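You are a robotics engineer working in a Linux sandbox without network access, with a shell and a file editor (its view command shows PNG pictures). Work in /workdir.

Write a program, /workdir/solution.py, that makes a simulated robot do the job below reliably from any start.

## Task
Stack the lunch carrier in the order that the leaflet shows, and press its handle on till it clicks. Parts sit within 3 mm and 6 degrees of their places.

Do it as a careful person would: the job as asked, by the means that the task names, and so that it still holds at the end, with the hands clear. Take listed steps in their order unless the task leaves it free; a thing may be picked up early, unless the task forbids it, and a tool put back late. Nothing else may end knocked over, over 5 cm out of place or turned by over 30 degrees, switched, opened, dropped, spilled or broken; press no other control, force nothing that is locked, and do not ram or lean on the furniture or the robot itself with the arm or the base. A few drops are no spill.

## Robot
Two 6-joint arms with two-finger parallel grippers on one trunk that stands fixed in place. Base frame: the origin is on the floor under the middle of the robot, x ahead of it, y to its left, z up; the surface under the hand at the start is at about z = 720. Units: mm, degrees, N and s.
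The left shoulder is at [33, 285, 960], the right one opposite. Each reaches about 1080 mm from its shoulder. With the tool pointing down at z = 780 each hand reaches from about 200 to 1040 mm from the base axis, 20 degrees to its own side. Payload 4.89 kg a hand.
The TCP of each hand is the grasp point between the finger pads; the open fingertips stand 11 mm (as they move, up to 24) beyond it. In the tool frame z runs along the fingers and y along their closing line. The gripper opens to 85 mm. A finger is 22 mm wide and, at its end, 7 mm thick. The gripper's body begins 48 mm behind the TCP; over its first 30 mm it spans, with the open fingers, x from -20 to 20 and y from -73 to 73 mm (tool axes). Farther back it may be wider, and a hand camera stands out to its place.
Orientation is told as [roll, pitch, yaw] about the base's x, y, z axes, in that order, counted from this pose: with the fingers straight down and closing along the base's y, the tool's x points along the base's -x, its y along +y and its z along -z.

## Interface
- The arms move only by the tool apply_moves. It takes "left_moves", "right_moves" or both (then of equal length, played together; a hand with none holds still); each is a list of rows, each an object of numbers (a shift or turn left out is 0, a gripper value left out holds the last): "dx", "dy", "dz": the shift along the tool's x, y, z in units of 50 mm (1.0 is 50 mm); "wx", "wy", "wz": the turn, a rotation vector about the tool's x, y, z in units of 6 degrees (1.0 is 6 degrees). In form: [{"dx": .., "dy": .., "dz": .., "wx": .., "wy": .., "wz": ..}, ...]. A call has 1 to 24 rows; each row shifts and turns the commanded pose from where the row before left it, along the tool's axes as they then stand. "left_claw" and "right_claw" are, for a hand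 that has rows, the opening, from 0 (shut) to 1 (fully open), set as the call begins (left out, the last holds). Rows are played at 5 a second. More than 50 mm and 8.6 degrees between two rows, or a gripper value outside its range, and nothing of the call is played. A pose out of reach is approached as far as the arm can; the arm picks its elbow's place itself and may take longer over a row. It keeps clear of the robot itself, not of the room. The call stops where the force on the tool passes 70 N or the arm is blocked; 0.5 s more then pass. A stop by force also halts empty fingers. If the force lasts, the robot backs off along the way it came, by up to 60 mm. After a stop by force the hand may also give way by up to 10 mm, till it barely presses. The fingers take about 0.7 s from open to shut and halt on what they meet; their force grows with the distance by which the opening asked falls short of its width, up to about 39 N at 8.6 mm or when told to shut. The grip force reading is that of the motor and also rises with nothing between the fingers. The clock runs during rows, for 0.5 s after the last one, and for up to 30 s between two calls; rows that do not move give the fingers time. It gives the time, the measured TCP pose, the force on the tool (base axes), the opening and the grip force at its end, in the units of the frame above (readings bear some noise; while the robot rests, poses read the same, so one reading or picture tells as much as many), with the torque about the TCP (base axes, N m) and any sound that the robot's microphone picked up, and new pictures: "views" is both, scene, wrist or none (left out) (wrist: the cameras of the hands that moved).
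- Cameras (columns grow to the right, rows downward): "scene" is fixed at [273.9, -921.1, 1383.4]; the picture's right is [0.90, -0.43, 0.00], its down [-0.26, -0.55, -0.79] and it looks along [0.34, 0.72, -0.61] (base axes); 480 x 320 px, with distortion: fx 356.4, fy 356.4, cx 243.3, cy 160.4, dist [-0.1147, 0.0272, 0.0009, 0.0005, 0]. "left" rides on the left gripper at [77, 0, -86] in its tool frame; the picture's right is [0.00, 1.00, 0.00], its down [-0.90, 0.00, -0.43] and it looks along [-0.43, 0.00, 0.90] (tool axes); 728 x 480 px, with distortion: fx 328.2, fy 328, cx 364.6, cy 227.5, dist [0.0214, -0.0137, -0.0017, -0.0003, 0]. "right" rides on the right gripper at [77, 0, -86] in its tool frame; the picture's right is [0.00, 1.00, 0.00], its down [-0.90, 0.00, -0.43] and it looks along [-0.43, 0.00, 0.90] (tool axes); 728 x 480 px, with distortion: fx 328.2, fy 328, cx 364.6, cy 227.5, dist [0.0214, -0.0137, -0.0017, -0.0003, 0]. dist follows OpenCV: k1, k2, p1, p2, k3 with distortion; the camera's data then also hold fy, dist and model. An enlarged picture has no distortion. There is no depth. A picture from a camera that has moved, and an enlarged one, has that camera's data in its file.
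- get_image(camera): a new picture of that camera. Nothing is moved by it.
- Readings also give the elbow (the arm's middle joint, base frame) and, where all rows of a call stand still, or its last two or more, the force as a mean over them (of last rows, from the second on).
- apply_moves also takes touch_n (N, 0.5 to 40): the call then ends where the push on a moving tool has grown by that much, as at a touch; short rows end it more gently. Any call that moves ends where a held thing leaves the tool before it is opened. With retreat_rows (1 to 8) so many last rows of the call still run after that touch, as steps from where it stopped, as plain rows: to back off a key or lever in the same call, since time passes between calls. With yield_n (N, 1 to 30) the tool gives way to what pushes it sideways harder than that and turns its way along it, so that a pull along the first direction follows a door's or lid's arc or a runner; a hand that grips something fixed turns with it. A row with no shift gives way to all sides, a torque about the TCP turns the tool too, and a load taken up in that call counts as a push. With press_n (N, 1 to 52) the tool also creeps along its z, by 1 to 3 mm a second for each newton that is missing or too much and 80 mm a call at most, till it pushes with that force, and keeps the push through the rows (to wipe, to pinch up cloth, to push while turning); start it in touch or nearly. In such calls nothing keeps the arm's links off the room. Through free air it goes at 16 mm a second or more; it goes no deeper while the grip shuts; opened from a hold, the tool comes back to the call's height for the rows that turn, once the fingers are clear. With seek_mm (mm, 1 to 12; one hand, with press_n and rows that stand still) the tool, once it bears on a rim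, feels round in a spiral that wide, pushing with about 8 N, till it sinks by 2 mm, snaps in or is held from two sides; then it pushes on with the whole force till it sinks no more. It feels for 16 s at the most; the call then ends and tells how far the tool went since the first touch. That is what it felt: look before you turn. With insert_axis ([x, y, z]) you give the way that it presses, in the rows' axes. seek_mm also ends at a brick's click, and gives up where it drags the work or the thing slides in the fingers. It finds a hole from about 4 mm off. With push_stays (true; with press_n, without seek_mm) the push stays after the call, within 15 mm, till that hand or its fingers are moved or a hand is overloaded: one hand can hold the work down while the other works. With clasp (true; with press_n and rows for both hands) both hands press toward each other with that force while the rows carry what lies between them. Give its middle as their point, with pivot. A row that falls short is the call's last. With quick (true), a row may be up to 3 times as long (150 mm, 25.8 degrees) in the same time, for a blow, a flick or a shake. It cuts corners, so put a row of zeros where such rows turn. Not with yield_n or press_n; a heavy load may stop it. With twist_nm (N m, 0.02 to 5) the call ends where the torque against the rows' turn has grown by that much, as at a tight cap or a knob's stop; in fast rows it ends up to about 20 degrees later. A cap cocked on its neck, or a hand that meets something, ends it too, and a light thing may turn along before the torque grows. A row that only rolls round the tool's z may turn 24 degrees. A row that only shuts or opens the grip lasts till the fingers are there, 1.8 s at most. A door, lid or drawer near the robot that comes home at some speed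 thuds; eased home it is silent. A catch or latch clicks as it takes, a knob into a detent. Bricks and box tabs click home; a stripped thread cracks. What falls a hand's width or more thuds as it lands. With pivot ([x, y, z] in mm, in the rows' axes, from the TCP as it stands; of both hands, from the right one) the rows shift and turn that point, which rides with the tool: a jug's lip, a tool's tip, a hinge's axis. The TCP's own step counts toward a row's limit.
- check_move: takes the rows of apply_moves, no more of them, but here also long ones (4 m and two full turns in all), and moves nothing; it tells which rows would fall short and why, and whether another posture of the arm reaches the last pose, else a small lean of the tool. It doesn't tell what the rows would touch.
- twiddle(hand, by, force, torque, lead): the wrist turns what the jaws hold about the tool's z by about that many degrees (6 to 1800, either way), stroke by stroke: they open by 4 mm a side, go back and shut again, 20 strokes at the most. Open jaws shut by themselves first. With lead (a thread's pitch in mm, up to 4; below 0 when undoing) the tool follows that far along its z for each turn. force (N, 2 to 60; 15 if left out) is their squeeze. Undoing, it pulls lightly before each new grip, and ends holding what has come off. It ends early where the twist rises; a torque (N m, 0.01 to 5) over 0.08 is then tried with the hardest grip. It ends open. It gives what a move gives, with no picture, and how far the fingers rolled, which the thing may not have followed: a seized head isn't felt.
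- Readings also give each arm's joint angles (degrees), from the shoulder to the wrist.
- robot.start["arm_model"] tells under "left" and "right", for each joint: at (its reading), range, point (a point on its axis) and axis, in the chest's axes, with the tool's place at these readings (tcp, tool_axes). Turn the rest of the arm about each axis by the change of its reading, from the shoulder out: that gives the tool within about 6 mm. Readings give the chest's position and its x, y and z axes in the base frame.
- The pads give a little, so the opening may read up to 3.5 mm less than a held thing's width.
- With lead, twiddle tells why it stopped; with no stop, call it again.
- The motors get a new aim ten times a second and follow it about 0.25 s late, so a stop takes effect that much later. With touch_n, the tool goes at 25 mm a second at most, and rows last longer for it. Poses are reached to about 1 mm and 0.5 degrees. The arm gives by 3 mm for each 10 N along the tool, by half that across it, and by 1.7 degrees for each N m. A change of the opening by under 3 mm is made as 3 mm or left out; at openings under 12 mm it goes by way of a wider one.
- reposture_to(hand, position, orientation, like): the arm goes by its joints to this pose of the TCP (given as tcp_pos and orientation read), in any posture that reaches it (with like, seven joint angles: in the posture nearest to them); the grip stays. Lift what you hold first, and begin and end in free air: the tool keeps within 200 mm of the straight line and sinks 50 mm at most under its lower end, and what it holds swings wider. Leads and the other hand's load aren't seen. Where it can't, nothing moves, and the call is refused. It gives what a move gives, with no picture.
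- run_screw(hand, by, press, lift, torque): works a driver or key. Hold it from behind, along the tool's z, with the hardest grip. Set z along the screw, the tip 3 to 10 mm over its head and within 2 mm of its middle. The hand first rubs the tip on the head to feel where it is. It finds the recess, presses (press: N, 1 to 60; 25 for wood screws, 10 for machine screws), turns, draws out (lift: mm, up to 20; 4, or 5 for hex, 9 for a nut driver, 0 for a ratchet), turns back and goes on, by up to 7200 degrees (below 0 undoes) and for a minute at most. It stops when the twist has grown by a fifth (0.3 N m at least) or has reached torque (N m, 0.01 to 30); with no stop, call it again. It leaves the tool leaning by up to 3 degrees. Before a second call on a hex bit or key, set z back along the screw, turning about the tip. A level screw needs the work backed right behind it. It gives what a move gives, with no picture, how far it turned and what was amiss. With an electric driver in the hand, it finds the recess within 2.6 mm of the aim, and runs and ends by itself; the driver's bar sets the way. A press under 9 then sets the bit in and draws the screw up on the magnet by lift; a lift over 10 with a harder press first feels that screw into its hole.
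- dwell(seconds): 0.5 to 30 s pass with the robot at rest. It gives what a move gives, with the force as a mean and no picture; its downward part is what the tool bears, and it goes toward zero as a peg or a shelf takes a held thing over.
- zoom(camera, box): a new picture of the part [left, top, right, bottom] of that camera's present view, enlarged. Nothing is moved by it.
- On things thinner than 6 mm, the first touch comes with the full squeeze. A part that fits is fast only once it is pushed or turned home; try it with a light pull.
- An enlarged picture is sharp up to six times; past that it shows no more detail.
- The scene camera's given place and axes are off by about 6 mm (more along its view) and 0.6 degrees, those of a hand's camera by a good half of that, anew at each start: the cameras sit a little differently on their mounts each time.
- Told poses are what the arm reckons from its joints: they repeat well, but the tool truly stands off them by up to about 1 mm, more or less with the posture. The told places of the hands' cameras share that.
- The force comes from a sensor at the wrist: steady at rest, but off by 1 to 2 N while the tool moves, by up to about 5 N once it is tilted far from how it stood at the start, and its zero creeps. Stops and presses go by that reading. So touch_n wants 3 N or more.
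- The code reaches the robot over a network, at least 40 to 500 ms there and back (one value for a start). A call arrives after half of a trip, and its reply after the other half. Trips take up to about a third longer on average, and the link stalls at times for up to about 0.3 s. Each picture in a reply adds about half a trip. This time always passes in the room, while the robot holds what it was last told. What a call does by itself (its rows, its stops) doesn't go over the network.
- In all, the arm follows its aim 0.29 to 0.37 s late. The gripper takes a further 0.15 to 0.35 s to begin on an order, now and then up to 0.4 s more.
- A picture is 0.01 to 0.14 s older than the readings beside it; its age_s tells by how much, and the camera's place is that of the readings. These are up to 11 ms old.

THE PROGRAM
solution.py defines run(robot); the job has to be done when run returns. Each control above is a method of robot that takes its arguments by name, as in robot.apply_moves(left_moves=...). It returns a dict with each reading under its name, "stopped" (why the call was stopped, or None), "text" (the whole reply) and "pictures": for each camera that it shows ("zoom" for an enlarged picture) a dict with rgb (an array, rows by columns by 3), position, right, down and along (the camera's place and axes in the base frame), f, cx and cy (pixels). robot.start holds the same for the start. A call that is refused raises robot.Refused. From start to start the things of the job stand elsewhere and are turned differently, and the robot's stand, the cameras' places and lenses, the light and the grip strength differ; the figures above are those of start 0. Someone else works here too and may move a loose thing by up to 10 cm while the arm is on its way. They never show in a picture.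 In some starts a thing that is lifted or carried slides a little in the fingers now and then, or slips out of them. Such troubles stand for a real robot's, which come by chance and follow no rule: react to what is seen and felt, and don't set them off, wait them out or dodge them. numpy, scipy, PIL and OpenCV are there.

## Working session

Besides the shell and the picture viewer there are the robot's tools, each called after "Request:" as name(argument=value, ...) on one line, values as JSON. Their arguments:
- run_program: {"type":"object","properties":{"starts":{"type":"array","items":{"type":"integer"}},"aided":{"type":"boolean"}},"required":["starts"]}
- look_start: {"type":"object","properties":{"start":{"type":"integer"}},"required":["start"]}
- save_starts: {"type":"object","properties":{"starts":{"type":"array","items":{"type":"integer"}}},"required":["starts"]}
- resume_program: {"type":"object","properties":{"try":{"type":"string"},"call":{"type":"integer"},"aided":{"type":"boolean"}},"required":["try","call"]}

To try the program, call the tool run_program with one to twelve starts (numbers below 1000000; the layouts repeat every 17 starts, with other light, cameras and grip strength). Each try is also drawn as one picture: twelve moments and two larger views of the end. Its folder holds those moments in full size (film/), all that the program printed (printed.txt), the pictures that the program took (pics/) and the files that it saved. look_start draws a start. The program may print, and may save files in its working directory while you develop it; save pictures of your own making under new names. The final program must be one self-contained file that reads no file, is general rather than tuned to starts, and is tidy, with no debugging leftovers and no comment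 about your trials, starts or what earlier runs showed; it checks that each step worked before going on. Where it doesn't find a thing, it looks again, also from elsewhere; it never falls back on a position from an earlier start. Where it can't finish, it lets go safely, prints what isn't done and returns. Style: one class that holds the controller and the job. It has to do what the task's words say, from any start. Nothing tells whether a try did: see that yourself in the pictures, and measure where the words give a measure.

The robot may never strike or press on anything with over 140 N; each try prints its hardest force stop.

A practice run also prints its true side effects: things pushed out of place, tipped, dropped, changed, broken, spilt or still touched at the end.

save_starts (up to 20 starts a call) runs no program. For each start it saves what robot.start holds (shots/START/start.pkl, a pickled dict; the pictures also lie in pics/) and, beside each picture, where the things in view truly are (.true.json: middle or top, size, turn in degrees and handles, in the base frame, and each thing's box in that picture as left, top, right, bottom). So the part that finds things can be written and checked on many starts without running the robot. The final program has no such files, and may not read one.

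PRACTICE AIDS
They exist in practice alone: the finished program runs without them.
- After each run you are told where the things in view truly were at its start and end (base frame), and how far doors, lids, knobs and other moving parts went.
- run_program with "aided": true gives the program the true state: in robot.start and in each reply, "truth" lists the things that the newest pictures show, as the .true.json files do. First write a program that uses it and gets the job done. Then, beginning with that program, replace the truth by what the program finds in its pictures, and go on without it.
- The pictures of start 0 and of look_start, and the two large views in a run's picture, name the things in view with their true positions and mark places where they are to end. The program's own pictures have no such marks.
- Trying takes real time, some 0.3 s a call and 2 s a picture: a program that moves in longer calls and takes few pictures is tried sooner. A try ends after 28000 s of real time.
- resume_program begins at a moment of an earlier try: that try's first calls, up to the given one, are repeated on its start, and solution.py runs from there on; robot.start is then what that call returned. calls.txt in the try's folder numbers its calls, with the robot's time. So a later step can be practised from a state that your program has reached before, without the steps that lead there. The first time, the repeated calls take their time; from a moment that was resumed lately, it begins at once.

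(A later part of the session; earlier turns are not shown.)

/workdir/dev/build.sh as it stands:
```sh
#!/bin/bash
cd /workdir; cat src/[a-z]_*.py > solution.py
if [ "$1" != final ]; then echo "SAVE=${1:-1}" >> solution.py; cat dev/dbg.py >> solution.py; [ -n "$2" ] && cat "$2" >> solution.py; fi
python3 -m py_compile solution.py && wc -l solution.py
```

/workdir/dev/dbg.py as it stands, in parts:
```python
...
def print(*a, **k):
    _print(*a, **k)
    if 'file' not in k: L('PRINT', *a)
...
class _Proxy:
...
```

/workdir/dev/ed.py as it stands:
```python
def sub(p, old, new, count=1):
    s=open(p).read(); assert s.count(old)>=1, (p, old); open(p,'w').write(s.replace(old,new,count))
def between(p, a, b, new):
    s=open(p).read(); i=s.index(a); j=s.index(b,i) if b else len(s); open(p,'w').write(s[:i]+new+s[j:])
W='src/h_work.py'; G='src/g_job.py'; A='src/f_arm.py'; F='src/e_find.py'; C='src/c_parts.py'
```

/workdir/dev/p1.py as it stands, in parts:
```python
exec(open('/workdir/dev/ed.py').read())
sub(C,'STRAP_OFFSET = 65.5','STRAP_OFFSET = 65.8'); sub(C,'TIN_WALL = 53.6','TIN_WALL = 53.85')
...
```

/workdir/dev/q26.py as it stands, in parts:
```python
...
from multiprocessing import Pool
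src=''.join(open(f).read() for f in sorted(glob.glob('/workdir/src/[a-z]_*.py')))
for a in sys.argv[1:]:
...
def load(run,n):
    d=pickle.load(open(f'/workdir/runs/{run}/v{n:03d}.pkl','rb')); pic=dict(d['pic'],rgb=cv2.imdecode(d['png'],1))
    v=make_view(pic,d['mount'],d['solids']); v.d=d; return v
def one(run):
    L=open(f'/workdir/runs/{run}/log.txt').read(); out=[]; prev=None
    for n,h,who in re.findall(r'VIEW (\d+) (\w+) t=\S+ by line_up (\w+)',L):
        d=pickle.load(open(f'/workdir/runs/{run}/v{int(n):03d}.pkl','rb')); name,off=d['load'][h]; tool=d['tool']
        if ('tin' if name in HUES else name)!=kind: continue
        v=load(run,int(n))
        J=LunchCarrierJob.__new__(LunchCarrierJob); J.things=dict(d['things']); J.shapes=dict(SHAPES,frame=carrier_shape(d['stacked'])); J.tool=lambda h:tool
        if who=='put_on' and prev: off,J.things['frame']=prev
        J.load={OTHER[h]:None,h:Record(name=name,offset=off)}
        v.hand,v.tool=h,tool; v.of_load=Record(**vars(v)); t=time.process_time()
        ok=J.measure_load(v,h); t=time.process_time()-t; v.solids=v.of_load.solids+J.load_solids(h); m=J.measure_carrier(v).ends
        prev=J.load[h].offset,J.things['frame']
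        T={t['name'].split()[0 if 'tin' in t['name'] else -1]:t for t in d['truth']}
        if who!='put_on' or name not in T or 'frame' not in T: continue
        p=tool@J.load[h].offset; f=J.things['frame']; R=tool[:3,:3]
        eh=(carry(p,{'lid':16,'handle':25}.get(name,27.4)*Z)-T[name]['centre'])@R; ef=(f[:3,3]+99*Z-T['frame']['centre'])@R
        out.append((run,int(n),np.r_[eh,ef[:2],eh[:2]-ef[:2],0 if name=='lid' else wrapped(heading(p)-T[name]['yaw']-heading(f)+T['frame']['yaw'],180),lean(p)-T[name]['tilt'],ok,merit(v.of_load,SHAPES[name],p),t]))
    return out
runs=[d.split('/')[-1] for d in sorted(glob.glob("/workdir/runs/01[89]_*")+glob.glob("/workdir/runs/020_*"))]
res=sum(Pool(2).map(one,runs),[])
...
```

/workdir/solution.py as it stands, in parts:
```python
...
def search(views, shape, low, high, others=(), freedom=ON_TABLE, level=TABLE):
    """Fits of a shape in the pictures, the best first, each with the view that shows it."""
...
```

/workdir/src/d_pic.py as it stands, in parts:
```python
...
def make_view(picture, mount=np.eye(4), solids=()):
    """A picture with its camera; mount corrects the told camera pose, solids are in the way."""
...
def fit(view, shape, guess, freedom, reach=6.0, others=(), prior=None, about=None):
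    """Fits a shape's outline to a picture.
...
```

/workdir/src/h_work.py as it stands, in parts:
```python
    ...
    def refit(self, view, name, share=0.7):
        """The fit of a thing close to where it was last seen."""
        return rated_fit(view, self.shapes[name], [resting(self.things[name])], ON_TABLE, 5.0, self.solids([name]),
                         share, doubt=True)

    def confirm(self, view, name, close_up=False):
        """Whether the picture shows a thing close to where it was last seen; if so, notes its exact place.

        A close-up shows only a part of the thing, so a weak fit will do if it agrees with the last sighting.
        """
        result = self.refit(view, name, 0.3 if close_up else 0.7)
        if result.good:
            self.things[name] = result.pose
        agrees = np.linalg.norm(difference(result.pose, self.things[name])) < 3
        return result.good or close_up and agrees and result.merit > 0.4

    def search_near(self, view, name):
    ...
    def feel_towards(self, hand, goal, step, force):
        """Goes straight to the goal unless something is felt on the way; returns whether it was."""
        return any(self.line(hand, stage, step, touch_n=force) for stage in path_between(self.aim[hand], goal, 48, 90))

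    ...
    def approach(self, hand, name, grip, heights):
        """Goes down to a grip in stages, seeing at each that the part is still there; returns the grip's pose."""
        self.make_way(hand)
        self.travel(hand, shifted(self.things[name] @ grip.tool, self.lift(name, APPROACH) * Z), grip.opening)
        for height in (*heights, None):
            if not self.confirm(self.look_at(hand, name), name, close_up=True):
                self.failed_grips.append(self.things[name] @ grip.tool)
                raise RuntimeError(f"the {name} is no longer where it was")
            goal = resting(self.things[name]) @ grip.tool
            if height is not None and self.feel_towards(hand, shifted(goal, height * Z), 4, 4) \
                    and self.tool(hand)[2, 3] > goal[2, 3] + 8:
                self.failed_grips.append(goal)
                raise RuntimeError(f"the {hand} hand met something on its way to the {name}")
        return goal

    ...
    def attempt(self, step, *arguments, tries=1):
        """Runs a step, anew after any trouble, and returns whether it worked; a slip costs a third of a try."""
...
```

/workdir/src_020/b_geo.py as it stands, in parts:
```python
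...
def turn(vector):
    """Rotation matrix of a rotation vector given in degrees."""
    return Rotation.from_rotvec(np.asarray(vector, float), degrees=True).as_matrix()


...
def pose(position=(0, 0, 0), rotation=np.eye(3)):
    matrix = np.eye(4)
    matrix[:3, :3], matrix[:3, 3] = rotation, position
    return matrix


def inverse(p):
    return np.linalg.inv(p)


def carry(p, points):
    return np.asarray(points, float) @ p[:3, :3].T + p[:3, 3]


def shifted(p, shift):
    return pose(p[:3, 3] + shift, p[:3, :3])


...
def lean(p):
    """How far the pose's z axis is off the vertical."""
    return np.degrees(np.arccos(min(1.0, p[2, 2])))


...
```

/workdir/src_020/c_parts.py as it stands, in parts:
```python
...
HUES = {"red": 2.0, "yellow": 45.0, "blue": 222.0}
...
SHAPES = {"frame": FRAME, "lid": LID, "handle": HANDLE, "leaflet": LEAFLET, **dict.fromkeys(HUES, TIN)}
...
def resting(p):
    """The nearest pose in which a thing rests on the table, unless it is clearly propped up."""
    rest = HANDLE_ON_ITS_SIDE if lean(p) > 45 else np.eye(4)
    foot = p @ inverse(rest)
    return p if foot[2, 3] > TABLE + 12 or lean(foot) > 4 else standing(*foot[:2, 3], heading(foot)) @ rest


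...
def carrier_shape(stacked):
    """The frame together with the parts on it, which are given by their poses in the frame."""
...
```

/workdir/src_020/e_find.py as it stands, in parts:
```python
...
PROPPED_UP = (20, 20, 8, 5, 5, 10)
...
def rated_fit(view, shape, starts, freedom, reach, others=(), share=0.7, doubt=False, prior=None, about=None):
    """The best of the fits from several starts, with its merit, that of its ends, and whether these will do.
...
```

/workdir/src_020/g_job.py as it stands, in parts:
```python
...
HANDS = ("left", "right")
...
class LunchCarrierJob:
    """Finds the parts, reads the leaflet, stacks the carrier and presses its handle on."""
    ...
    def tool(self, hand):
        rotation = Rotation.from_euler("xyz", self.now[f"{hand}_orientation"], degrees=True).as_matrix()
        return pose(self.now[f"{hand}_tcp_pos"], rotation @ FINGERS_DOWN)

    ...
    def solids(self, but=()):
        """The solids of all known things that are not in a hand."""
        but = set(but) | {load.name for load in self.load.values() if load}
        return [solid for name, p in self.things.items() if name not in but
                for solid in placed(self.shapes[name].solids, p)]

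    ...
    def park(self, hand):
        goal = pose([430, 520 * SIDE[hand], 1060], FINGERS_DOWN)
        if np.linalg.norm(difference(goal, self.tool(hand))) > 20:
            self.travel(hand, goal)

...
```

```bash
cd /workdir; python - <<'EOF'
exec(open('dev/ed.py').read())
sub(W,'''    def confirm(self, view, name, close_up=False):''','''    def refit_askew(self, view, name, level):
        """The fit of a part that may have come to rest with one side on something, from its level fit."""
        middle = carry(level.pose, SHAPES[name].outline[:, :3].mean(0))
        starts = [pose(middle + 9 * Z, turn(11 * turn(way * Z) @ X)) @ pose(-middle) @ level.pose
                  for way in range(0, 360, 60)]
        return rated_fit(view, SHAPES[name], starts, PROPPED_UP, 6.0, self.solids([name]), 0.3, doubt=True)

    def confirm(self, view, name, close_up=False):''')
sub(W,'''        result = self.refit(view, name, 0.3 if close_up else 0.7)
        if result.good:
''','''        result = self.refit(view, name, 0.3 if close_up else 0.7)
        if close_up and 0.15 < result.merit < 0.7:
            askew = self.refit_askew(view, name, result)
            result = askew if askew.good and askew.merit > result.merit + 0.2 else result
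        if result.good:
''')
sub(W,'''            goal = resting(self.things[name]) @ grip.tool
            if height is not None and self.feel_towards(hand, shifted(goal, height * Z), 4, 4) \\
''','''            place = resting(self.things[name])
            goal, up = place @ grip.tool, (place @ inverse(grip.rest))[:3, 2]
            if height is not None and self.feel_towards(hand, shifted(goal, height * up), 4, 4) \\
''')
EOF
cat > dev/q28.py <<'EOF'
# replay of all close-ups: level fit against askew fit
import glob,pickle,json,sys,time,re,os
from multiprocessing import Pool
src=''.join(open(f).read() for f in sorted(glob.glob('/workdir/src/[a-z]_*.py')))
for a in sys.argv[1:]:
    if '=>' in a:
        o,n=a.split('=>'); assert o in src,o; src=src.replace(o,n)
exec(src); np.set_printoptions(precision=2,suppress=True,linewidth=170)
def load(run,n):
    d=pickle.load(open(f'/workdir/runs/{run}/v{n:03d}.pkl','rb')); pic=dict(d['pic'],rgb=cv2.imdecode(d['png'],1))
    v=make_view(pic,d['mount'],d['solids']); v.d=d; return v
def one(run):
    L=open(f'/workdir/runs/{run}/log.txt').read(); out=[]
    for m in re.finditer(r"VIEW (\d+) (\w+) t=\S+ by (look_at approach|press_home install)\n    fit confirm (\S+) merit (\S+) d \[.*?\] at \[(.*?)\]",L):
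        if float(m[5])>0.75: continue
        n=int(m[1]); v=load(run,n); d=v.d; at=np.array(m[6].split(),float)
        name=min(d['things'],key=lambda k:np.linalg.norm(d['things'][k][:3,3]-at[:3]))
        J=LunchCarrierJob.__new__(LunchCarrierJob); J.things=dict(d['things']); J.shapes=dict(SHAPES,frame=carrier_shape(d['stacked'])); J.load={}
        r=J.refit(v,name,0.3)
        if r.merit>=0.7: continue
        t=time.process_time(); a=J.refit_askew(v,name,r); t=time.process_time()-t
        T=[t for t in d['truth'] or [] if name in t['name'] and ('tin' in t['name'])==(name in HUES)]
        err=lambda r:np.linalg.norm(carry(r.pose,{'lid':16,'handle':25}.get(name,27.4)*Z)-T[0]['centre']) if T else -1
        out.append(f"{run} {n} {name} level {r.merit:.2f} err {err(r):.1f} | askew {a.merit:.2f} {a.good} err {err(a):.1f} lean {lean(a.pose):.0f} true {T[0]['tilt'] if T else -1} cpu {t:.1f} {'TAKEN' if a.good and a.merit>r.merit+.2 and r.merit>.15 else ''}")
    return out
runs=[d.split('/')[-1] for d in sorted(glob.glob('/workdir/runs/01[5-9]_*')+glob.glob('/workdir/runs/020_*')) if os.path.exists(d+'/v001.pkl')]
print('\n'.join(sum(Pool(2).map(one,runs),[])))
EOF
python dev/q28.py
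```

```text
015_start25 60 handle level 0.69 err 1.8 | askew 0.73 True err 2.8 lean 98 true 100 cpu 0.3 
015_start26 51 handle level 0.68 err 2.2 | askew 0.78 True err 7.4 lean 94 true 100 cpu 0.3 
015_start28 20 red level 0.02 err 93.8 | askew 0.05 False err 98.8 lean 11 true 0 cpu 0.2 
015_start28 73 handle level 0.68 err 2.6 | askew 0.65 True err 5.4 lean 95 true 100 cpu 0.3 
015_start28 74 handle level 0.69 err 2.3 | askew 0.70 True err 2.3 lean 98 true 100 cpu 0.3 
015_start28 79 handle level 0.63 err 0.8 | askew 0.73 True err 4.4 lean 102 true 100 cpu 0.3 
015_start29 39 blue level 0.05 err 48.5 | askew 0.14 False err 36.0 lean 10 true 0 cpu 0.2 
015_start30 63 handle level 0.66 err 1.7 | askew 0.71 True err 2.2 lean 97 true 100 cpu 0.3 
015_start30 87 handle level 0.64 err 3.4 | askew 0.75 True err 1.3 lean 98 true 100 cpu 0.3 
015_start31 53 handle level 0.65 err 2.5 | askew 0.82 True err 1.9 lean 97 true 100 cpu 0.1 
015_start32 58 handle level 0.69 err 2.2 | askew 0.72 True err 2.5 lean 101 true 100 cpu 0.3 
015_start34 44 lid level -0.02 err 90.5 | askew 0.06 False err 89.0 lean 10 true 0 cpu 0.1 
015_start36 73 handle level 0.67 err 2.6 | askew 0.73 True err 2.4 lean 100 true 100 cpu 0.3 
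015_start36 78 handle level 0.69 err 2.5 | askew 0.72 True err 4.7 lean 99 true 100 cpu 0.3 
015_start36 80 handle level 0.62 err 1.7 | askew 0.66 True err 2.1 lean 97 true 100 cpu 0.3 
015_start36 83 handle level 0.67 err 2.6 | askew 0.67 True err 2.6 lean 102 true 100 cpu 0.3 
015_start36 85 handle level 0.63 err 2.3 | askew 0.72 True err 1.6 lean 99 true 100 cpu 0.3 
017_start29 17 handle level 0.67 err 1.2 | askew 0.78 True err 4.8 lean 98 true 100 cpu 0.3 
017_start29 19 handle level 0.70 err 0.7 | askew 0.67 True err 1.4 lean 97 true 100 cpu 0.3 
017_start29 28 handle level 0.69 err 2.8 | askew 0.69 True err 2.5 lean 4 true 0 cpu 0.4 
018_start37 51 handle level 0.70 err 0.5 | askew 0.75 True err 0.8 lean 99 true 100 cpu 0.3 
018_start38 57 handle level 0.00 err 55.4 | askew 0.02 False err 57.5 lean 11 true 0 cpu 0.2 
018_start40 63 handle level 0.54 err 1.9 | askew 0.58 True err 5.9 lean 103 true 100 cpu 0.3 
018_start41 59 handle level 0.57 err 1.6 | askew 0.61 True err 1.9 lean 103 true 100 cpu 0.3 
018_start42 52 handle level 0.65 err 0.7 | askew 0.71 True err 1.4 lean 96 true 100 cpu 0.3 
018_start42 53 handle level 0.68 err 1.1 | askew 0.66 True err 7.8 lean 103 true 100 cpu 0.3 
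018_start43 54 handle level 0.63 err 2.5 | askew 0.71 True err 3.1 lean 96 true 100 cpu 0.3 
018_start44 68 handle level 0.68 err 1.3 | askew 0.74 True err 2.6 lean 100 true 100 cpu 0.2 
018_start44 77 handle level 0.70 err 1.4 | askew 0.52 True err 4.1 lean 8 true 0 cpu 0.4 
018_start46 65 lid level -0.01 err 74.1 | askew 0.01 False err 75.0 lean 13 true 0 cpu 0.1 
018_start46 77 handle level 0.68 err 1.5 | askew 0.71 True err 1.9 lean 102 true 100 cpu 0.1 
018_start47 20 red level -0.02 err 77.3 | askew 0.02 False err 82.4 lean 11 true 0 cpu 0.2 
018_start48 33 blue level 0.04 err 54.8 | askew 0.07 False err 54.3 lean 13 true 0 cpu 0.2 
018_start48 65 handle level 0.64 err 1.5 | askew 0.66 True err 3.6 lean 101 true 100 cpu 0.3 
018_start48 66 handle level 0.65 err 2.7 | askew 0.71 True err 1.1 lean 94 true 100 cpu 0.3 
018_start48 67 handle level 0.64 err 1.2 | askew 0.61 True err 6.8 lean 104 true 100 cpu 0.3 
018_start48 80 handle level 0.70 err 1.4 | askew 0.52 True err 4.5 lean 8 true 0 cpu 0.4 
019_start49 69 handle level 0.62 err 1.7 | askew 0.63 True err 6.0 lean 102 true 100 cpu 0.3 
019_start50 55 handle level 0.69 err 2.0 | askew 0.69 True err 4.6 lean 99 true 100 cpu 0.3 
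019_start51 72 handle level 0.67 err 2.0 | askew 0.69 True err 1.1 lean 1 true 0 cpu 0.4 
019_start53 21 red level -0.03 err 56.1 | askew 0.01 False err 62.3 lean 14 true 0 cpu 0.2 
019_start53 61 handle level 0.66 err 1.6 | askew 0.73 True err 1.9 lean 99 true 100 cpu 0.3 
019_start53 62 handle level 0.66 err 1.3 | askew 0.72 True err 2.0 lean 98 true 100 cpu 0.3 
019_start53 63 handle level 0.58 err 0.9 | askew 0.64 True err 2.7 lean 96 true 100 cpu 0.3 
019_start54 21 red level -0.02 err 66.0 | askew 0.03 False err 63.5 lean 11 true 0 cpu 0.2 
019_start54 58 handle level 0.63 err 1.3 | askew 0.64 True err 3.7 lean 100 true 100 cpu 0.3 
019_start54 59 handle level 0.60 err 0.9 | askew 0.66 True err 3.2 lean 101 true 100 cpu 0.3 
019_start55 29 blue level 0.04 err 58.3 | askew 0.07 False err 64.2 lean 16 true 0 cpu 0.2 
019_start56 32 blue level 0.59 err 0.5 | askew 0.37 False err 9.9 lean 9 true 0 cpu 0.5 
019_start56 37 blue level 0.59 err 0.6 | askew 0.27 False err 10.4 lean 10 true 0 cpu 0.5 
019_start56 42 blue level 0.60 err 0.3 | askew 0.27 False err 9.3 lean 10 true 0 cpu 0.5 
019_start56 47 blue level 0.60 err 0.4 | askew 0.34 False err 9.5 lean 9 true 0 cpu 0.5 
019_start56 52 blue level 0.57 err 0.6 | askew 0.28 False err 9.4 lean 10 true 0 cpu 0.5 
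019_start56 57 blue level 0.58 err 0.4 | askew 0.28 False err 37.1 lean 11 true 0 cpu 0.5 
019_start56 62 blue level 0.59 err 0.4 | askew 0.34 False err 9.9 lean 9 true 0 cpu 0.5 
019_start56 67 blue level 0.58 err 0.5 | askew 0.28 False err 10.8 lean 7 true 0 cpu 0.5 
019_start58 64 handle level 0.66 err 1.2 | askew 0.71 True err 3.3 lean 101 true 100 cpu 0.3 
019_start59 21 red level -0.19 err 77.8 | askew -0.08 False err 76.7 lean 15 true 0 cpu 0.2 
019_start59 56 handle level 0.69 err 0.9 | askew 0.66 True err 3.8 lean 94 true 100 cpu 0.3 
020_start56 32 blue level 0.59 err 0.5 | askew 0.35 False err 9.9 lean 9 true 0 cpu 0.5 
020_start56 60 handle level 0.65 err 1.0 | askew 0.67 True err 1.3 lean 98 true 100 cpu 0.3 
020_start56 62 handle level 0.69 err 1.8 | askew 0.71 True err 6.3 lean 99 true 100 cpu 0.3 
020_start58 21 red level -0.05 err 76.1 | askew -0.02 False err 75.8 lean 14 true 0 cpu 0.2 
020_start58 66 handle level 0.63 err 1.4 | askew 0.73 True err 6.5 lean 97 true 100 cpu 0.3 
020_start58 67 handle level 0.61 err 1.9 | askew 0.64 True err 2.2 lean 104 true 100 cpu 0.3 
020_start60 57 handle level 0.67 err 0.8 | askew 0.76 True err 3.6 lean 96 true 100 cpu 0.3 
020_start60 58 handle level 0.69 err 0.7 | askew 0.71 True err 0.7 lean 100 true 100 cpu 0.3 
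020_start60 64 handle level 0.63 err 3.4 | askew 0.56 True err 6.0 lean 100 true 100 cpu 0.3 
020_start61 31 blue level -0.02 err 72.4 | askew 0.01 False err 73.8 lean 12 true 0 cpu 0.2 
020_start61 60 handle level 0.69 err 1.6 | askew 0.73 True err 2.4 lean 98 true 100 cpu 0.3 
020_start62 69 handle level 0.66 err 2.4 | askew 0.71 True err 5.0 lean 103 true 100 cpu 0.3 
020_start62 74 handle level 0.66 err 2.3 | askew 0.73 True err 5.0 lean 102 true 100 cpu 0.3 
020_start63 59 handle level 0.64 err 1.4 | askew 0.62 True err 2.7 lean 102 true 100 cpu 0.3 
020_start64 58 handle level 0.68 err 2.4 | askew 0.73 True err 4.3 lean 96 true 100 cpu 0.3 
020_start64 59 handle level 0.62 err 2.2 | askew 0.75 True err 3.1 lean 98 true 100 cpu 0.3 
020_start65 62 handle level 0.70 err 2.2 | askew 0.75 True err 3.9 lean 96 true 100 cpu 0.3 
020_start65 63 handle level 0.68 err 0.7 | askew 0.68 True err 2.7 lean 94 true 100 cpu 0.3 
020_start65 64 handle level 0.62 err 0.8 | askew 0.65 True err 2.9 lean 101 true 100 cpu 0.3 
020_start65 71 handle level 0.67 err 2.1 | askew 0.66 True err 3.8 lean 97 true 100 cpu 0.3 
020_start66 59 handle level 0.60 err 1.7 | askew 0.72 True err 7.2 lean 98 true 100 cpu 0.3 
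020_start67 52 yellow level 0.02 err 80.2 | askew 0.05 False err 79.1 lean 14 true 0 cpu 0.2 
020_start67 78 handle level 0.70 err 1.8 | askew 0.72 True err 3.7 lean 101 true 100 cpu 0.3 
020_start67 81 handle level 0.69 err 1.7 | askew 0.71 True err 0.4 lean 99 true 100 cpu 0.3 
020_start67 82 handle level 0.69 err 0.4 | askew 0.69 True err 1.8 lean 100 true 100 cpu 0.3 
020_start67 87 handle level 0.68 err 0.5 | askew 0.73 True err 2.7 lean 100 true 100 cpu 0.3 
020_start69 47 blue level 0.50 err 8.9 | askew 0.94 True err 1.2 lean 11 true 12 cpu 0.3 TAKEN
020_start69 50 blue level 0.58 err 8.9 | askew 0.94 True err 1.0 lean 12 true 12 cpu 0.1 TAKEN
020_start69 53 blue level 0.45 err 9.7 | askew 0.89 True err 1.9 lean 12 true 12 cpu 0.2 TAKEN
020_start69 56 blue level 0.51 err 13.9 | askew 0.88 True err 1.7 lean 12 true 12 cpu 0.1 TAKEN
020_start69 59 blue level 0.53 err 10.5 | askew 0.93 True err 1.1 lean 11 true 12 cpu 0.1 TAKEN
020_start69 60 blue level 0.47 err 5.9 | askew 0.93 True err 1.1 lean 12 true 12 cpu 0.1 TAKEN
020_start69 63 blue level 0.49 err 9.0 | askew 0.94 True err 1.2 lean 11 true 12 cpu 0.3 TAKEN
020_start69 66 blue level 0.51 err 9.2 | askew 0.93 True err 1.2 lean 11 true 12 cpu 0.0 TAKEN
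020_start69 69 blue level 0.51 err 9.4 | askew 0.94 True err 1.2 lean 11 true 12 cpu 0.3 TAKEN
```

```bash
cd /workdir; grep -n " 28[0-3]\.\| 277\." runs/020_start69/calls.txt | cut -c1-200; cat > dev/x4.py <<'EOF'

def run(robot):
    st = pickle.load(open('/workdir/shots/69/start.pkl', 'rb'))
    P = _Proxy(robot); now = robot.start; P.start = st
    j = LunchCarrierJob(P); j.now = now; j.aim = {h: j.tool(h) for h in HANDS}
    for n in (38, 45):
        d = pickle.load(open(f'/workdir/runs/020_start69/v{n:03d}.pkl', 'rb')); j.mount[d['hand']] = d['mount']
    j.things, j.stacked = d['things'], d['stacked']; j.shapes['frame'] = carrier_shape(j.stacked)
    j.table_area = np.array([550., -500]), np.array([910., 64]); j.order = []
    for name in ('blue', 'yellow', 'lid', 'handle'):
        print(name, j.attempt(j.install, name, tries=4))
    for h in HANDS: j.park(h)
EOF
dev/build.sh 1 dev/x4.py
```

```text
112:112 277.1 s apply_moves
113:113 280.9 s apply_moves
114:114 283.5 s apply_moves
115:115 283.7 s get_image
1666 solution.py
```

Request:
save_starts(starts=[69])

```text
shots/69: start.pkl, pics/000_scene.true.json, pics/000_right.true.json, pics/000_left.true.json
```

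Request:
resume_program(try="020_start69", call=113, aided=true)

```text
start 69: the program ran to its end; ended at 642 s after 163 calls; force stops 0; side effects: none; picture: runs/022_start69/film.png
truly, at the start (base frame, mm): lunch carrier frame middle [756.0, -235.0, 819.0], turned 163.0 degrees; red lunch tin middle [636.0, -453.0, 747.0], turned -159.0 degrees; blue lunch tin middle [557.0, 64.0, 747.0], turned 125.0 degrees; yellow lunch tin middle [909.0, -499.0, 747.0], turned -86.0 degrees; lunch carrier lid middle [764.0, -15.0, 736.0], turned 48.0 degrees; lunch carrier handle middle [604.0, -242.0, 732.0], turned -88.0 degrees
truly, at the end (base frame, mm): lunch carrier frame middle [756.0, -235.0, 819.0], turned 162.0 degrees; red lunch tin middle [756.0, -234.0, 751.0], turned 162.0 degrees; blue lunch tin middle [756.0, -235.0, 800.0], turned 161.0 degrees; yellow lunch tin middle [757.0, -235.0, 849.0], turned -19.0 degrees; lunch carrier lid middle [756.0, -234.0, 887.0], turned 30.0 degrees; lunch carrier handle middle [756.0, -235.0, 929.0], turned -18.0 degrees
blue True
yellow True
lid True
Trouble: the handle slipped out of the right hand.
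handle True
```

```bash
cd /workdir; head -40 runs/022_start69/log.txt | cut -c1-200; ls runs | tail -5; rm -rf src_022; cp -r src src_022; dev/build.sh final; python - <<'EOF'
import ast,re
s=open('solution.py').read(); t=ast.parse(s)
names=[n.name for n in ast.walk(t) if isinstance(n,(ast.FunctionDef,ast.ClassDef))]
names+=[x.id for n in t.body if isinstance(n,ast.Assign) for tg in n.targets for x in ast.walk(tg) if isinstance(x,ast.Name)]
names+=list({n.attr for n in ast.walk(t) if isinstance(n,ast.Attribute) and isinstance(n.ctx,ast.Store)})
print('used once:',[n for n in set(names) if len(re.findall(r'\b'+n+r'\b',s))<2])
print('long:',[i for i,l in enumerate(s.splitlines(),1) if len(l)>120])
print([l for l in s.splitlines() if re.search(r'open\(|pickle|truth|start \d|trial|debug|TODO',l)])
EOF
python -m pyflakes solution.py 2>&1 | head
```

```text
  t=283.5 r find/go_to_see/travel n=8 [749.6, -236.4, 1021.5] [0.0, 8.0, 14.7] err 0.5 0.18 F [-0.1, -0.1, 0.1] w 0.0   
VIEW 1 right t=283.5 by find install
    fit confirm carrier merit 0.83 d [ 0.22 -0.15 -0.49 -0.03  0.11 -0.13] at [ 755.25 -235.33  719.51  163.22    0.11] turn 0.70
    fit take_stock ['red'] merit 0.84 d [ 0.11  0.24 -0.33 -0.04  0.01  0.06] at [ 907.91 -499.64  719.67   93.75    0.04] turn 0.72
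    fit take_stock ['red'] merit 0.02 d [ 3.53  1.98 -0.13 -0.    0.01 -1.05] at [ 582.21 -266.    719.87   -1.05    0.01] turn 0.08
  IDENT blue [ 583.35 -173.34  719.87  139.39    0.04] 0.74 ([590.0, -177.0, 757.0], 139.0, 12)
  cpu 0.4
    fit take_stock ['lid'] merit 0.91 d [ 0.93  0.02 -2.41 -0.02  0.02  0.  ] at [764.13 -14.38 717.59   0.     0.03] turn 1.00
  t=286.9 r find/go_to_see/travel n=8 [578.7, -176.3, 1023.0] [0.0, 7.8, 25.0] err 0.9 0.30 F [0.4, 0.3, 0.2] w 0.0   
VIEW 2 right t=286.9 by find fetch
    fit confirm ['red'] merit 0.81 d [ 4.45 -2.69  3.45 -0.02 -0.05  1.88] at [ 587.8  -176.03  723.45  141.28    0.05] turn 0.71
    fit take_stock ['red'] merit 0.82 d [-1.59  0.91 -0.07 -0.01 -0.    0.17] at [ 906.2  -498.97  719.93   93.86    0.01] turn 0.67
    fit take_stock carrier merit 0.74 d [-0.93  0.12 -0.33 -0.04  0.01 -0.1 ] at [ 754.32 -235.21  719.67  163.12    0.04] turn 0.69
  t=291.5 r take/approach/travel n=12 [554.1, -218.5, 856.1] [0.0, 0.0, -38.3] err 0.5 0.43 F [-0.1, 0.2, 0.7] w 22.1 {'right_claw': 0.25882352941176473}  
VIEW 3 right t=291.5 by look_at approach
    fit confirm ['red'] merit 0.48 d [-2.83  0.74  3.27 -0.02 -0.11 -0.45] at [ 584.97 -175.29  723.27  140.82    0.12] turn 0.06
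    fit refit_askew ['red'] merit 0.94 d [  8.45 -14.57  -3.04 -16.73  -9.46  -2.69] at [ 593.42 -180.28  730.14  138.87   11.34] turn 0.83
  t=295.8 r feel_towards/<genexpr>/line n=11 [543.8, -212.9, 814.3] [1.7, -11.1, -41.1] err 0.9 0.20 F [0.0, 0.4, 0.3] w 22.1 {'touch_n': 4}  
VIEW 4 right t=295.8 by look_at approach
    fit confirm ['red'] merit 0.90 d [ 0.43 -0.24 -0.14  0.04 -0.42  0.1 ] at [ 593.86 -180.52  730.    138.9    11.68] turn 0.83
  t=298.5 r feel_towards/<genexpr>/line n=7 [547.5, -214.8, 789.3] [2.3, -11.5, -41.2] err 0.4 0.14 F [0.0, 0.3, 0.8] w 22.1 {'touch_n': 4}  
VIEW 5 right t=298.5 by look_at approach
    fit confirm ['red'] merit 0.86 d [ 0.52  0.15 -0.13  0.09 -0.34  0.03] at [ 594.37 -180.37  729.87  138.88   11.94] turn 0.80
  t=300.8 r take/grasp/set_fingers n=3 [547.4, -214.7, 789.7] [2.3, -11.6, -41.2] err 0.6 0.16 F [-0.6, 0.7, 1.2] w 5.3 {'right_claw': 0.0}  
  t=302.6 r take/rise/line n=4 [547.6, -215.2, 839.5] [2.0, -11.5, -41.2] err 0.4 0.26 F [0.3, 0.5, -2.1] w 5.3   
  t=309.9 r put_on/hover/travel n=27 [740.0, -286.2, 999.7] [-0.2, -0.1, -16.9] err 1.1 0.18 F [0.0, 0.8, -1.9] w 5.3   
VIEW 6 right t=309.9 by line_up hover
    fit measure_load ['red'] merit 0.85 d [-0.32 -1.21 -5.13 -0.17  0.06 -1.49] at [ 755.78 -236.4   930.7   161.72    0.2 ] turn 0.74
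    fit measure_carrier carrier merit 0.77 d [0.08 0.64 0.16 0.   0.   0.02] at [ 755.33 -234.69  720.16  163.23    0.  ] turn 0.73
    straps sup 0.59 n 78 radial -0.18 at [ 755.5  -234.75  720.16  163.23    0.  ]
  t=313.2 r hover/line_up/settle n=2 [741.2, -286.3, 1003.8] [0.3, 0.2, -15.4] err 0.9 0.35 F [-0.3, 0.2, -1.9] w 5.3   
  t=315.9 r feel_towards/<genexpr>/line n=9 [741.2, -286.0, 959.4] [0.0, 0.2, -15.4] err 0.2 0.12 F [-0.3, 0.5, -1.8] w 5.3 {'touch_n': 4}  
VIEW 7 right t=315.9 by line_up put_on
    fit measure_load ['red'] merit 0.82 d [-0.39 -0.02  0.09 -0.18  0.21  0.16] at [ 755.16 -235.28  891.31  163.37    0.34] turn 0.69
    fit measure_carrier carrier merit 0.75 d [-0.11 -0.    0.1   0.    0.   -0.04] at [ 755.39 -234.75  720.1   163.2     0.  ] turn 0.72
    straps sup 0.61 n 73 radial -0.14 at [ 755.52 -234.79  720.1   163.2     0.  ]
  t=319.2 r put_on/line_up/settle n=2 [741.2, -286.0, 958.9] [0.3, 0.1, -15.4] err 0.2 0.26 F [-0.3, 0.4, -1.4] w 5.3   
  t=322.7 r feel_towards/<genexpr>/line n=13 [740.7, -285.9, 939.3] [0.3, 0.1, -15.4] err 0.7 0.19 F [-0.1, 0.4, -2.0] w 5.3 {'touch_n': 3.5}  
  t=325.6 r feel_towards/<genexpr>/line n=10 [741.1, -285.7, 893.2] [0.3, 0.1, -15.4] err 0.8 0.15 F [-0.4, 0.6, -1.5] w 5.3 {'touch_n': 7}  
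  t=328.5 r feel_towards/<genexpr>/line n=10 [741.5, -285.7, 846.9] [0.3, 0.0, -15.3] err 1.4 0.19 F [-0.4, 0.4, -1.6] w 5.3 {'touch_n': 7}  
020_start66
020_start67
020_start68
020_start69
022_start69
1591 solution.py
used once: ['__init__']
long: []
[]
python3.13: No module named pyflakes
```

Request:
run_program(starts=[70,71,72,73,74,75,76,77,78,79,80,81])

```text
start 70: the program ran to its end; ended at 537 s after 221 calls; force stops 0; side effects: none; picture: runs/023_start70/film.png
truly, at the start (base frame, mm): lunch carrier frame middle [749.0, -312.0, 819.0], turned 6.0 degrees; red lunch tin middle [564.0, -351.0, 747.0], turned -168.0 degrees; blue lunch tin middle [819.0, 130.0, 747.0], turned 6.0 degrees; yellow lunch tin middle [692.0, -556.0, 747.0], turned -159.0 degrees; lunch carrier lid middle [566.0, 125.0, 736.0], turned 128.0 degrees; lunch carrier handle middle [609.0, -111.0, 732.0], turned 141.0 degrees
truly, at the end (base frame, mm): lunch carrier frame middle [749.0, -312.0, 819.0], turned 5.0 degrees; red lunch tin middle [749.0, -311.0, 751.0], turned -174.0 degrees; blue lunch tin middle [749.0, -311.0, 800.0], turned 5.0 degrees; yellow lunch tin middle [749.0, -311.0, 849.0], turned -175.0 degrees; lunch carrier lid middle [749.0, -311.0, 888.0], turned 102.0 degrees; lunch carrier handle middle [749.0, -312.0, 929.0], turned 5.0 degrees
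Done: red, blue, yellow, lid, handle are stacked, and the handle holds.

start 71: the program ran to its end; ended at 569 s after 242 calls; force stops 0; side effects: none; picture: runs/023_start71/film.png
truly, at the start (base frame, mm): lunch carrier frame middle [764.0, -163.0, 819.0], turned -115.0 degrees; red lunch tin middle [526.0, -406.0, 747.0], turned 113.0 degrees; blue lunch tin middle [743.0, 266.0, 747.0], turned -177.0 degrees; yellow lunch tin middle [744.0, -543.0, 747.0], turned 108.0 degrees; lunch carrier lid middle [528.0, -69.0, 736.0], turned -97.0 degrees; lunch carrier handle middle [709.0, 5.0, 732.0], turned 157.0 degrees
truly, at the end (base frame, mm): lunch carrier frame middle [764.0, -162.0, 819.0], turned -114.0 degrees; red lunch tin middle [764.0, -162.0, 751.0], turned 67.0 degrees; blue lunch tin middle [764.0, -162.0, 800.0], turned 67.0 degrees; yellow lunch tin middle [763.0, -162.0, 849.0], turned -113.0 degrees; lunch carrier lid middle [763.0, -161.0, 888.0], turned -121.0 degrees; lunch carrier handle middle [764.0, -162.0, 929.0], turned 66.0 degrees
Trouble: the red slipped out of the right hand.
Trouble: the yellow is no longer where it was.
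Trouble: the handle slipped out of the left hand.
Done: red, blue, yellow, lid, handle are stacked, and the handle holds.

start 72: the program ran to its end; ended at 482 s after 214 calls; force stops 0; side effects: none; picture: runs/023_start72/film.png
truly, at the start (base frame, mm): lunch carrier frame middle [657.0, -144.0, 819.0], turned -166.0 degrees; red lunch tin middle [737.0, -392.0, 747.0], turned 2.0 degrees; blue lunch tin middle [910.0, 144.0, 747.0], turned -78.0 degrees; yellow lunch tin middle [844.0, -210.0, 747.0], turned -73.0 degrees; lunch carrier lid middle [602.0, 64.0, 736.0], turned 134.0 degrees; lunch carrier handle middle [849.0, -64.0, 745.0], turned -23.0 degrees
truly, at the end (base frame, mm): lunch carrier frame middle [657.0, -143.0, 819.0], turned -167.0 degrees; red lunch tin middle [658.0, -143.0, 751.0], turned 13.0 degrees; blue lunch tin middle [657.0, -144.0, 800.0], turned -167.0 degrees; yellow lunch tin middle [657.0, -144.0, 849.0], turned -167.0 degrees; lunch carrier lid middle [657.0, -143.0, 888.0], turned 117.0 degrees; lunch carrier handle middle [657.0, -143.0, 929.0], turned 13.0 degrees
Trouble: the red is no longer where it was.
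Trouble: the red slipped out of the right hand.
Done: red, blue, yellow, lid, handle are stacked, and the handle holds.

start 73: the program ran to its end; ended at 497 s after 230 calls; force stops 0; side effects: none; picture: runs/023_start73/film.png
truly, at the start (base frame, mm): lunch carrier frame middle [809.0, -202.0, 819.0], turned 88.0 degrees; red lunch tin middle [623.0, -291.0, 747.0], turned 118.0 degrees; blue lunch tin middle [903.0, 203.0, 747.0], turned 42.0 degrees; yellow lunch tin middle [840.0, -448.0, 747.0], turned -158.0 degrees; lunch carrier lid middle [645.0, -109.0, 736.0], turned -104.0 degrees; lunch carrier handle middle [759.0, 54.0, 732.0], turned 178.0 degrees
truly, at the end (base frame, mm): lunch carrier frame middle [806.0, -200.0, 819.0], turned 86.0 degrees; red lunch tin middle [805.0, -199.0, 751.0], turned 87.0 degrees; blue lunch tin middle [805.0, -199.0, 800.0], turned 86.0 degrees; yellow lunch tin middle [806.0, -199.0, 849.0], turned -93.0 degrees; lunch carrier lid middle [806.0, -200.0, 888.0], turned -108.0 degrees; lunch carrier handle middle [806.0, -200.0, 929.0], turned 86.0 degrees
Done: red, blue, yellow, lid, handle are stacked, and the handle holds.

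start 74: the program ran to its end; ended at 711 s after 298 calls; force stops 0; side effects: none; picture: runs/023_start74/film.png
truly, at the start (base frame, mm): lunch carrier frame middle [782.0, -256.0, 819.0], turned 106.0 degrees; red lunch tin middle [601.0, -235.0, 747.0], turned -118.0 degrees; blue lunch tin middle [766.0, 277.0, 747.0], turned 62.0 degrees; yellow lunch tin middle [972.0, -482.0, 747.0], turned -136.0 degrees; lunch carrier lid middle [714.0, -9.0, 736.0], turned 127.0 degrees; lunch carrier handle middle [866.0, -17.0, 732.0], turned 99.0 degrees
truly, at the end (base frame, mm): lunch carrier frame middle [779.0, -257.0, 819.0], turned 106.0 degrees; red lunch tin middle [779.0, -258.0, 751.0], turned -74.0 degrees; blue lunch tin middle [780.0, -258.0, 800.0], turned -73.0 degrees; yellow lunch tin middle [779.0, -259.0, 849.0], turned -74.0 degrees; lunch carrier lid middle [778.0, -258.0, 888.0], turned 117.0 degrees; lunch carrier handle middle [779.0, -257.0, 929.0], turned 107.0 degrees
Trouble: the blue slipped out of the right hand.
Trouble: the yellow slipped out of the right hand.
Trouble: the lid slipped out of the right hand.
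Trouble: the handle slipped out of the left hand.
Trouble: the handle slipped out of the left hand.
Trouble: the handle slipped out of the left hand.
Done: red, blue, yellow, lid, handle are stacked, and the handle holds.

start 75: the program ran to its end; ended at 483 s after 225 calls; force stops 0; side effects: none; picture: runs/023_start75/film.png
truly, at the start (base frame, mm): lunch carrier frame middle [744.0, -113.0, 819.0], turned -161.0 degrees; red lunch tin middle [543.0, -349.0, 747.0], turned 172.0 degrees; blue lunch tin middle [914.0, 231.0, 747.0], turned -70.0 degrees; yellow lunch tin middle [759.0, -466.0, 747.0], turned -125.0 degrees; lunch carrier lid middle [584.0, 93.0, 736.0], turned -105.0 degrees; lunch carrier handle middle [804.0, -253.0, 732.0], turned -11.0 degrees
truly, at the end (base frame, mm): lunch carrier frame middle [744.0, -113.0, 819.0], turned -161.0 degrees; red lunch tin middle [743.0, -113.0, 751.0], turned -161.0 degrees; blue lunch tin middle [743.0, -113.0, 800.0], turned -161.0 degrees; yellow lunch tin middle [743.0, -114.0, 849.0], turned -161.0 degrees; lunch carrier lid middle [743.0, -114.0, 887.0], turned -116.0 degrees; lunch carrier handle middle [744.0, -113.0, 929.0], turned -161.0 degrees
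Trouble: the yellow slipped out of the right hand.
Done: red, blue, yellow, lid, handle are stacked, and the handle holds.

start 76: the program ran to its end; ended at 546 s after 218 calls; force stops 0; side effects: none; picture: runs/023_start76/film.png
truly, at the start (base frame, mm): lunch carrier frame middle [613.0, -228.0, 819.0], turned 154.0 degrees; red lunch tin middle [476.0, -422.0, 747.0], turned -141.0 degrees; blue lunch tin middle [753.0, 175.0, 747.0], turned 82.0 degrees; yellow lunch tin middle [689.0, -537.0, 747.0], turned -114.0 degrees; lunch carrier lid middle [642.0, 2.0, 736.0], turned -67.0 degrees; lunch carrier handle middle [443.0, -25.0, 732.0], turned -177.0 degrees; leaflet middle [866.0, -205.0, 853.0], turned -91.0 degrees
truly, at the end (base frame, mm): lunch carrier frame middle [614.0, -229.0, 819.0], turned 155.0 degrees; red lunch tin middle [614.0, -229.0, 751.0], turned 155.0 degrees; blue lunch tin middle [614.0, -229.0, 800.0], turned -25.0 degrees; yellow lunch tin middle [614.0, -229.0, 849.0], turned -25.0 degrees; lunch carrier lid middle [614.0, -228.0, 887.0], turned -91.0 degrees; lunch carrier handle middle [614.0, -229.0, 929.0], turned -25.0 degrees
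Trouble: the blue is no longer where it was.
Done: red, blue, yellow, lid, handle are stacked, and the handle holds.

start 77: the program ran to its end; ended at 481 s after 214 calls; force stops 0; side effects: none; picture: runs/023_start77/film.png
truly, at the start (base frame, mm): lunch carrier frame middle [754.0, -143.0, 819.0], turned -91.0 degrees; red lunch tin middle [546.0, -387.0, 747.0], turned -64.0 degrees; blue lunch tin middle [807.0, 136.0, 747.0], turned -107.0 degrees; yellow lunch tin middle [838.0, -466.0, 747.0], turned 61.0 degrees; lunch carrier lid middle [545.0, 13.0, 736.0], turned 103.0 degrees; lunch carrier handle middle [877.0, -13.0, 732.0], turned -3.0 degrees
truly, at the end (base frame, mm): lunch carrier frame middle [755.0, -142.0, 819.0], turned -92.0 degrees; red lunch tin middle [756.0, -143.0, 751.0], turned -92.0 degrees; blue lunch tin middle [755.0, -143.0, 800.0], turned -92.0 degrees; yellow lunch tin middle [755.0, -143.0, 849.0], turned 88.0 degrees; lunch carrier lid middle [755.0, -143.0, 887.0], turned 71.0 degrees; lunch carrier handle middle [755.0, -142.0, 929.0], turned 88.0 degrees
Trouble: the red is no longer where it was.
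Done: red, blue, yellow, lid, handle are stacked, and the handle holds.

start 78: the program ran to its end; ended at 465 s after 204 calls; force stops 0; side effects: none; picture: runs/023_start78/film.png
truly, at the start (base frame, mm): lunch carrier frame middle [777.0, -134.0, 819.0], turned -89.0 degrees; red lunch tin middle [600.0, -389.0, 747.0], turned -102.0 degrees; blue lunch tin middle [661.0, 113.0, 747.0], turned -41.0 degrees; yellow lunch tin middle [794.0, -398.0, 747.0], turned 151.0 degrees; lunch carrier lid middle [596.0, -95.0, 736.0], turned 144.0 degrees; lunch carrier handle middle [856.0, 249.0, 732.0], turned 41.0 degrees
truly, at the end (base frame, mm): lunch carrier frame middle [782.0, -135.0, 819.0], turned -90.0 degrees; red lunch tin middle [782.0, -136.0, 751.0], turned -90.0 degrees; blue lunch tin middle [782.0, -135.0, 800.0], turned -90.0 degrees; yellow lunch tin middle [782.0, -136.0, 849.0], turned -90.0 degrees; lunch carrier lid middle [783.0, -136.0, 888.0], turned 144.0 degrees; lunch carrier handle middle [782.0, -135.0, 929.0], turned 90.0 degrees
Done: red, blue, yellow, lid, handle are stacked, and the handle holds.

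start 79: the program ran to its end; ended at 577 s after 263 calls; force stops 0; side effects: none; picture: runs/023_start79/film.png
truly, at the start (base frame, mm): lunch carrier frame middle [689.0, -286.0, 819.0], turned 83.0 degrees; red lunch tin middle [507.0, -375.0, 747.0], turned -130.0 degrees; blue lunch tin middle [702.0, 152.0, 747.0], turned -1.0 degrees; yellow lunch tin middle [670.0, -624.0, 747.0], turned 118.0 degrees; lunch carrier lid middle [507.0, 32.0, 736.0], turned -103.0 degrees; lunch carrier handle middle [680.0, -17.0, 732.0], turned -141.0 degrees; leaflet middle [914.0, -200.0, 853.0], turned -90.0 degrees
truly, at the end (base frame, mm): lunch carrier frame middle [692.0, -287.0, 819.0], turned 85.0 degrees; red lunch tin middle [692.0, -287.0, 751.0], turned -94.0 degrees; blue lunch tin middle [692.0, -288.0, 800.0], turned 85.0 degrees; yellow lunch tin middle [692.0, -287.0, 849.0], turned 85.0 degrees; lunch carrier lid middle [692.0, -286.0, 887.0], turned -137.0 degrees; lunch carrier handle middle [692.0, -287.0, 929.0], turned 85.0 degrees
Trouble: the blue slipped out of the right hand.
Trouble: the yellow slipped out of the right hand.
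Trouble: the yellow slipped out of the right hand.
Trouble: the yellow slipped out of the right hand.
Done: red, blue, yellow, lid, handle are stacked, and the handle holds.

start 80: the program ran to its end; ended at 488 s after 224 calls; force stops 0; side effects: none; picture: runs/023_start80/film.png
truly, at the start (base frame, mm): lunch carrier frame middle [749.0, -210.0, 819.0], turned -113.0 degrees; red lunch tin middle [665.0, -524.0, 747.0], turned 33.0 degrees; blue lunch tin middle [833.0, 195.0, 747.0], turned 126.0 degrees; yellow lunch tin middle [956.0, -468.0, 747.0], turned -96.0 degrees; lunch carrier lid middle [536.0, -19.0, 736.0], turned -140.0 degrees; lunch carrier handle middle [813.0, -66.0, 732.0], turned 6.0 degrees
truly, at the end (base frame, mm): lunch carrier frame middle [753.0, -211.0, 819.0], turned -114.0 degrees; red lunch tin middle [753.0, -212.0, 751.0], turned 66.0 degrees; blue lunch tin middle [754.0, -211.0, 800.0], turned -114.0 degrees; yellow lunch tin middle [754.0, -211.0, 849.0], turned -114.0 degrees; lunch carrier lid middle [754.0, -212.0, 887.0], turned -164.0 degrees; lunch carrier handle middle [753.0, -211.0, 929.0], turned 66.0 degrees
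Done: red, blue, yellow, lid, handle are stacked, and the handle holds.

start 81: the program ran to its end; ended at 522 s after 221 calls; force stops 0; side effects: none; picture: runs/023_start81/film.png
truly, at the start (base frame, mm): lunch carrier frame middle [830.0, -274.0, 819.0], turned -85.0 degrees; red lunch tin middle [661.0, -238.0, 747.0], turned 73.0 degrees; blue lunch tin middle [789.0, 267.0, 747.0], turned 173.0 degrees; yellow lunch tin middle [827.0, -526.0, 747.0], turned -96.0 degrees; lunch carrier lid middle [704.0, -58.0, 736.0], turned -79.0 degrees; lunch carrier handle middle [838.0, 45.0, 732.0], turned 92.0 degrees
truly, at the end (base frame, mm): lunch carrier frame middle [828.0, -275.0, 819.0], turned -85.0 degrees; red lunch tin middle [827.0, -275.0, 751.0], turned 95.0 degrees; blue lunch tin middle [827.0, -276.0, 800.0], turned 95.0 degrees; yellow lunch tin middle [827.0, -276.0, 849.0], turned -85.0 degrees; lunch carrier lid middle [827.0, -275.0, 887.0], turned -103.0 degrees; lunch carrier handle middle [828.0, -275.0, 929.0], turned 95.0 degrees
Done: red, blue, yellow, lid, handle are stacked, and the handle holds.
```

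```bash
cd /workdir; ls runs/023_start70/film; cat > dev/ends.py <<'EOF'
import sys,glob,json,cv2,numpy as np,os
rows=[]
for d in sorted(glob.glob(f'/workdir/runs/{sys.argv[1]}_*')):
    pics=sorted(glob.glob(d+'/pics/*.png'),key=lambda p:int(os.path.basename(p).split('_')[0]))
    # the leaflet picture is the first plain one after the calibration zooms
    k=next(i for i,p in enumerate(pics) if 'zoom' in p)
    k=next(i for i in range(k,len(pics)) if 'zoom' not in pics[i])
    a=cv2.imread(pics[k])[0:330,120:608]
    film=cv2.imread(d+'/film.png'); b=film[600:1000,20:620]
    a=cv2.resize(a,(400,270),interpolation=cv2.INTER_AREA); b=cv2.resize(b,(405,270),interpolation=cv2.INTER_AREA)
    cv2.putText(a,d.split('_')[-1],(5,18),0,.6,(0,255,0),2); rows.append(np.hstack([a,b]))
while len(rows)%2: rows.append(rows[0]*0)
cv2.imwrite('/workdir/dev/m.png',np.vstack([np.hstack(rows[i:i+2]) for i in range(0,len(rows),2)]))
EOF
python dev/ends.py 023
```

```text
00_0s.png
01_18s.png
02_49s.png
03_73s.png
04_133s.png
05_160s.png
06_208s.png
07_248s.png
08_313s.png
09_369s.png
10_461s.png
11_537s.png
```

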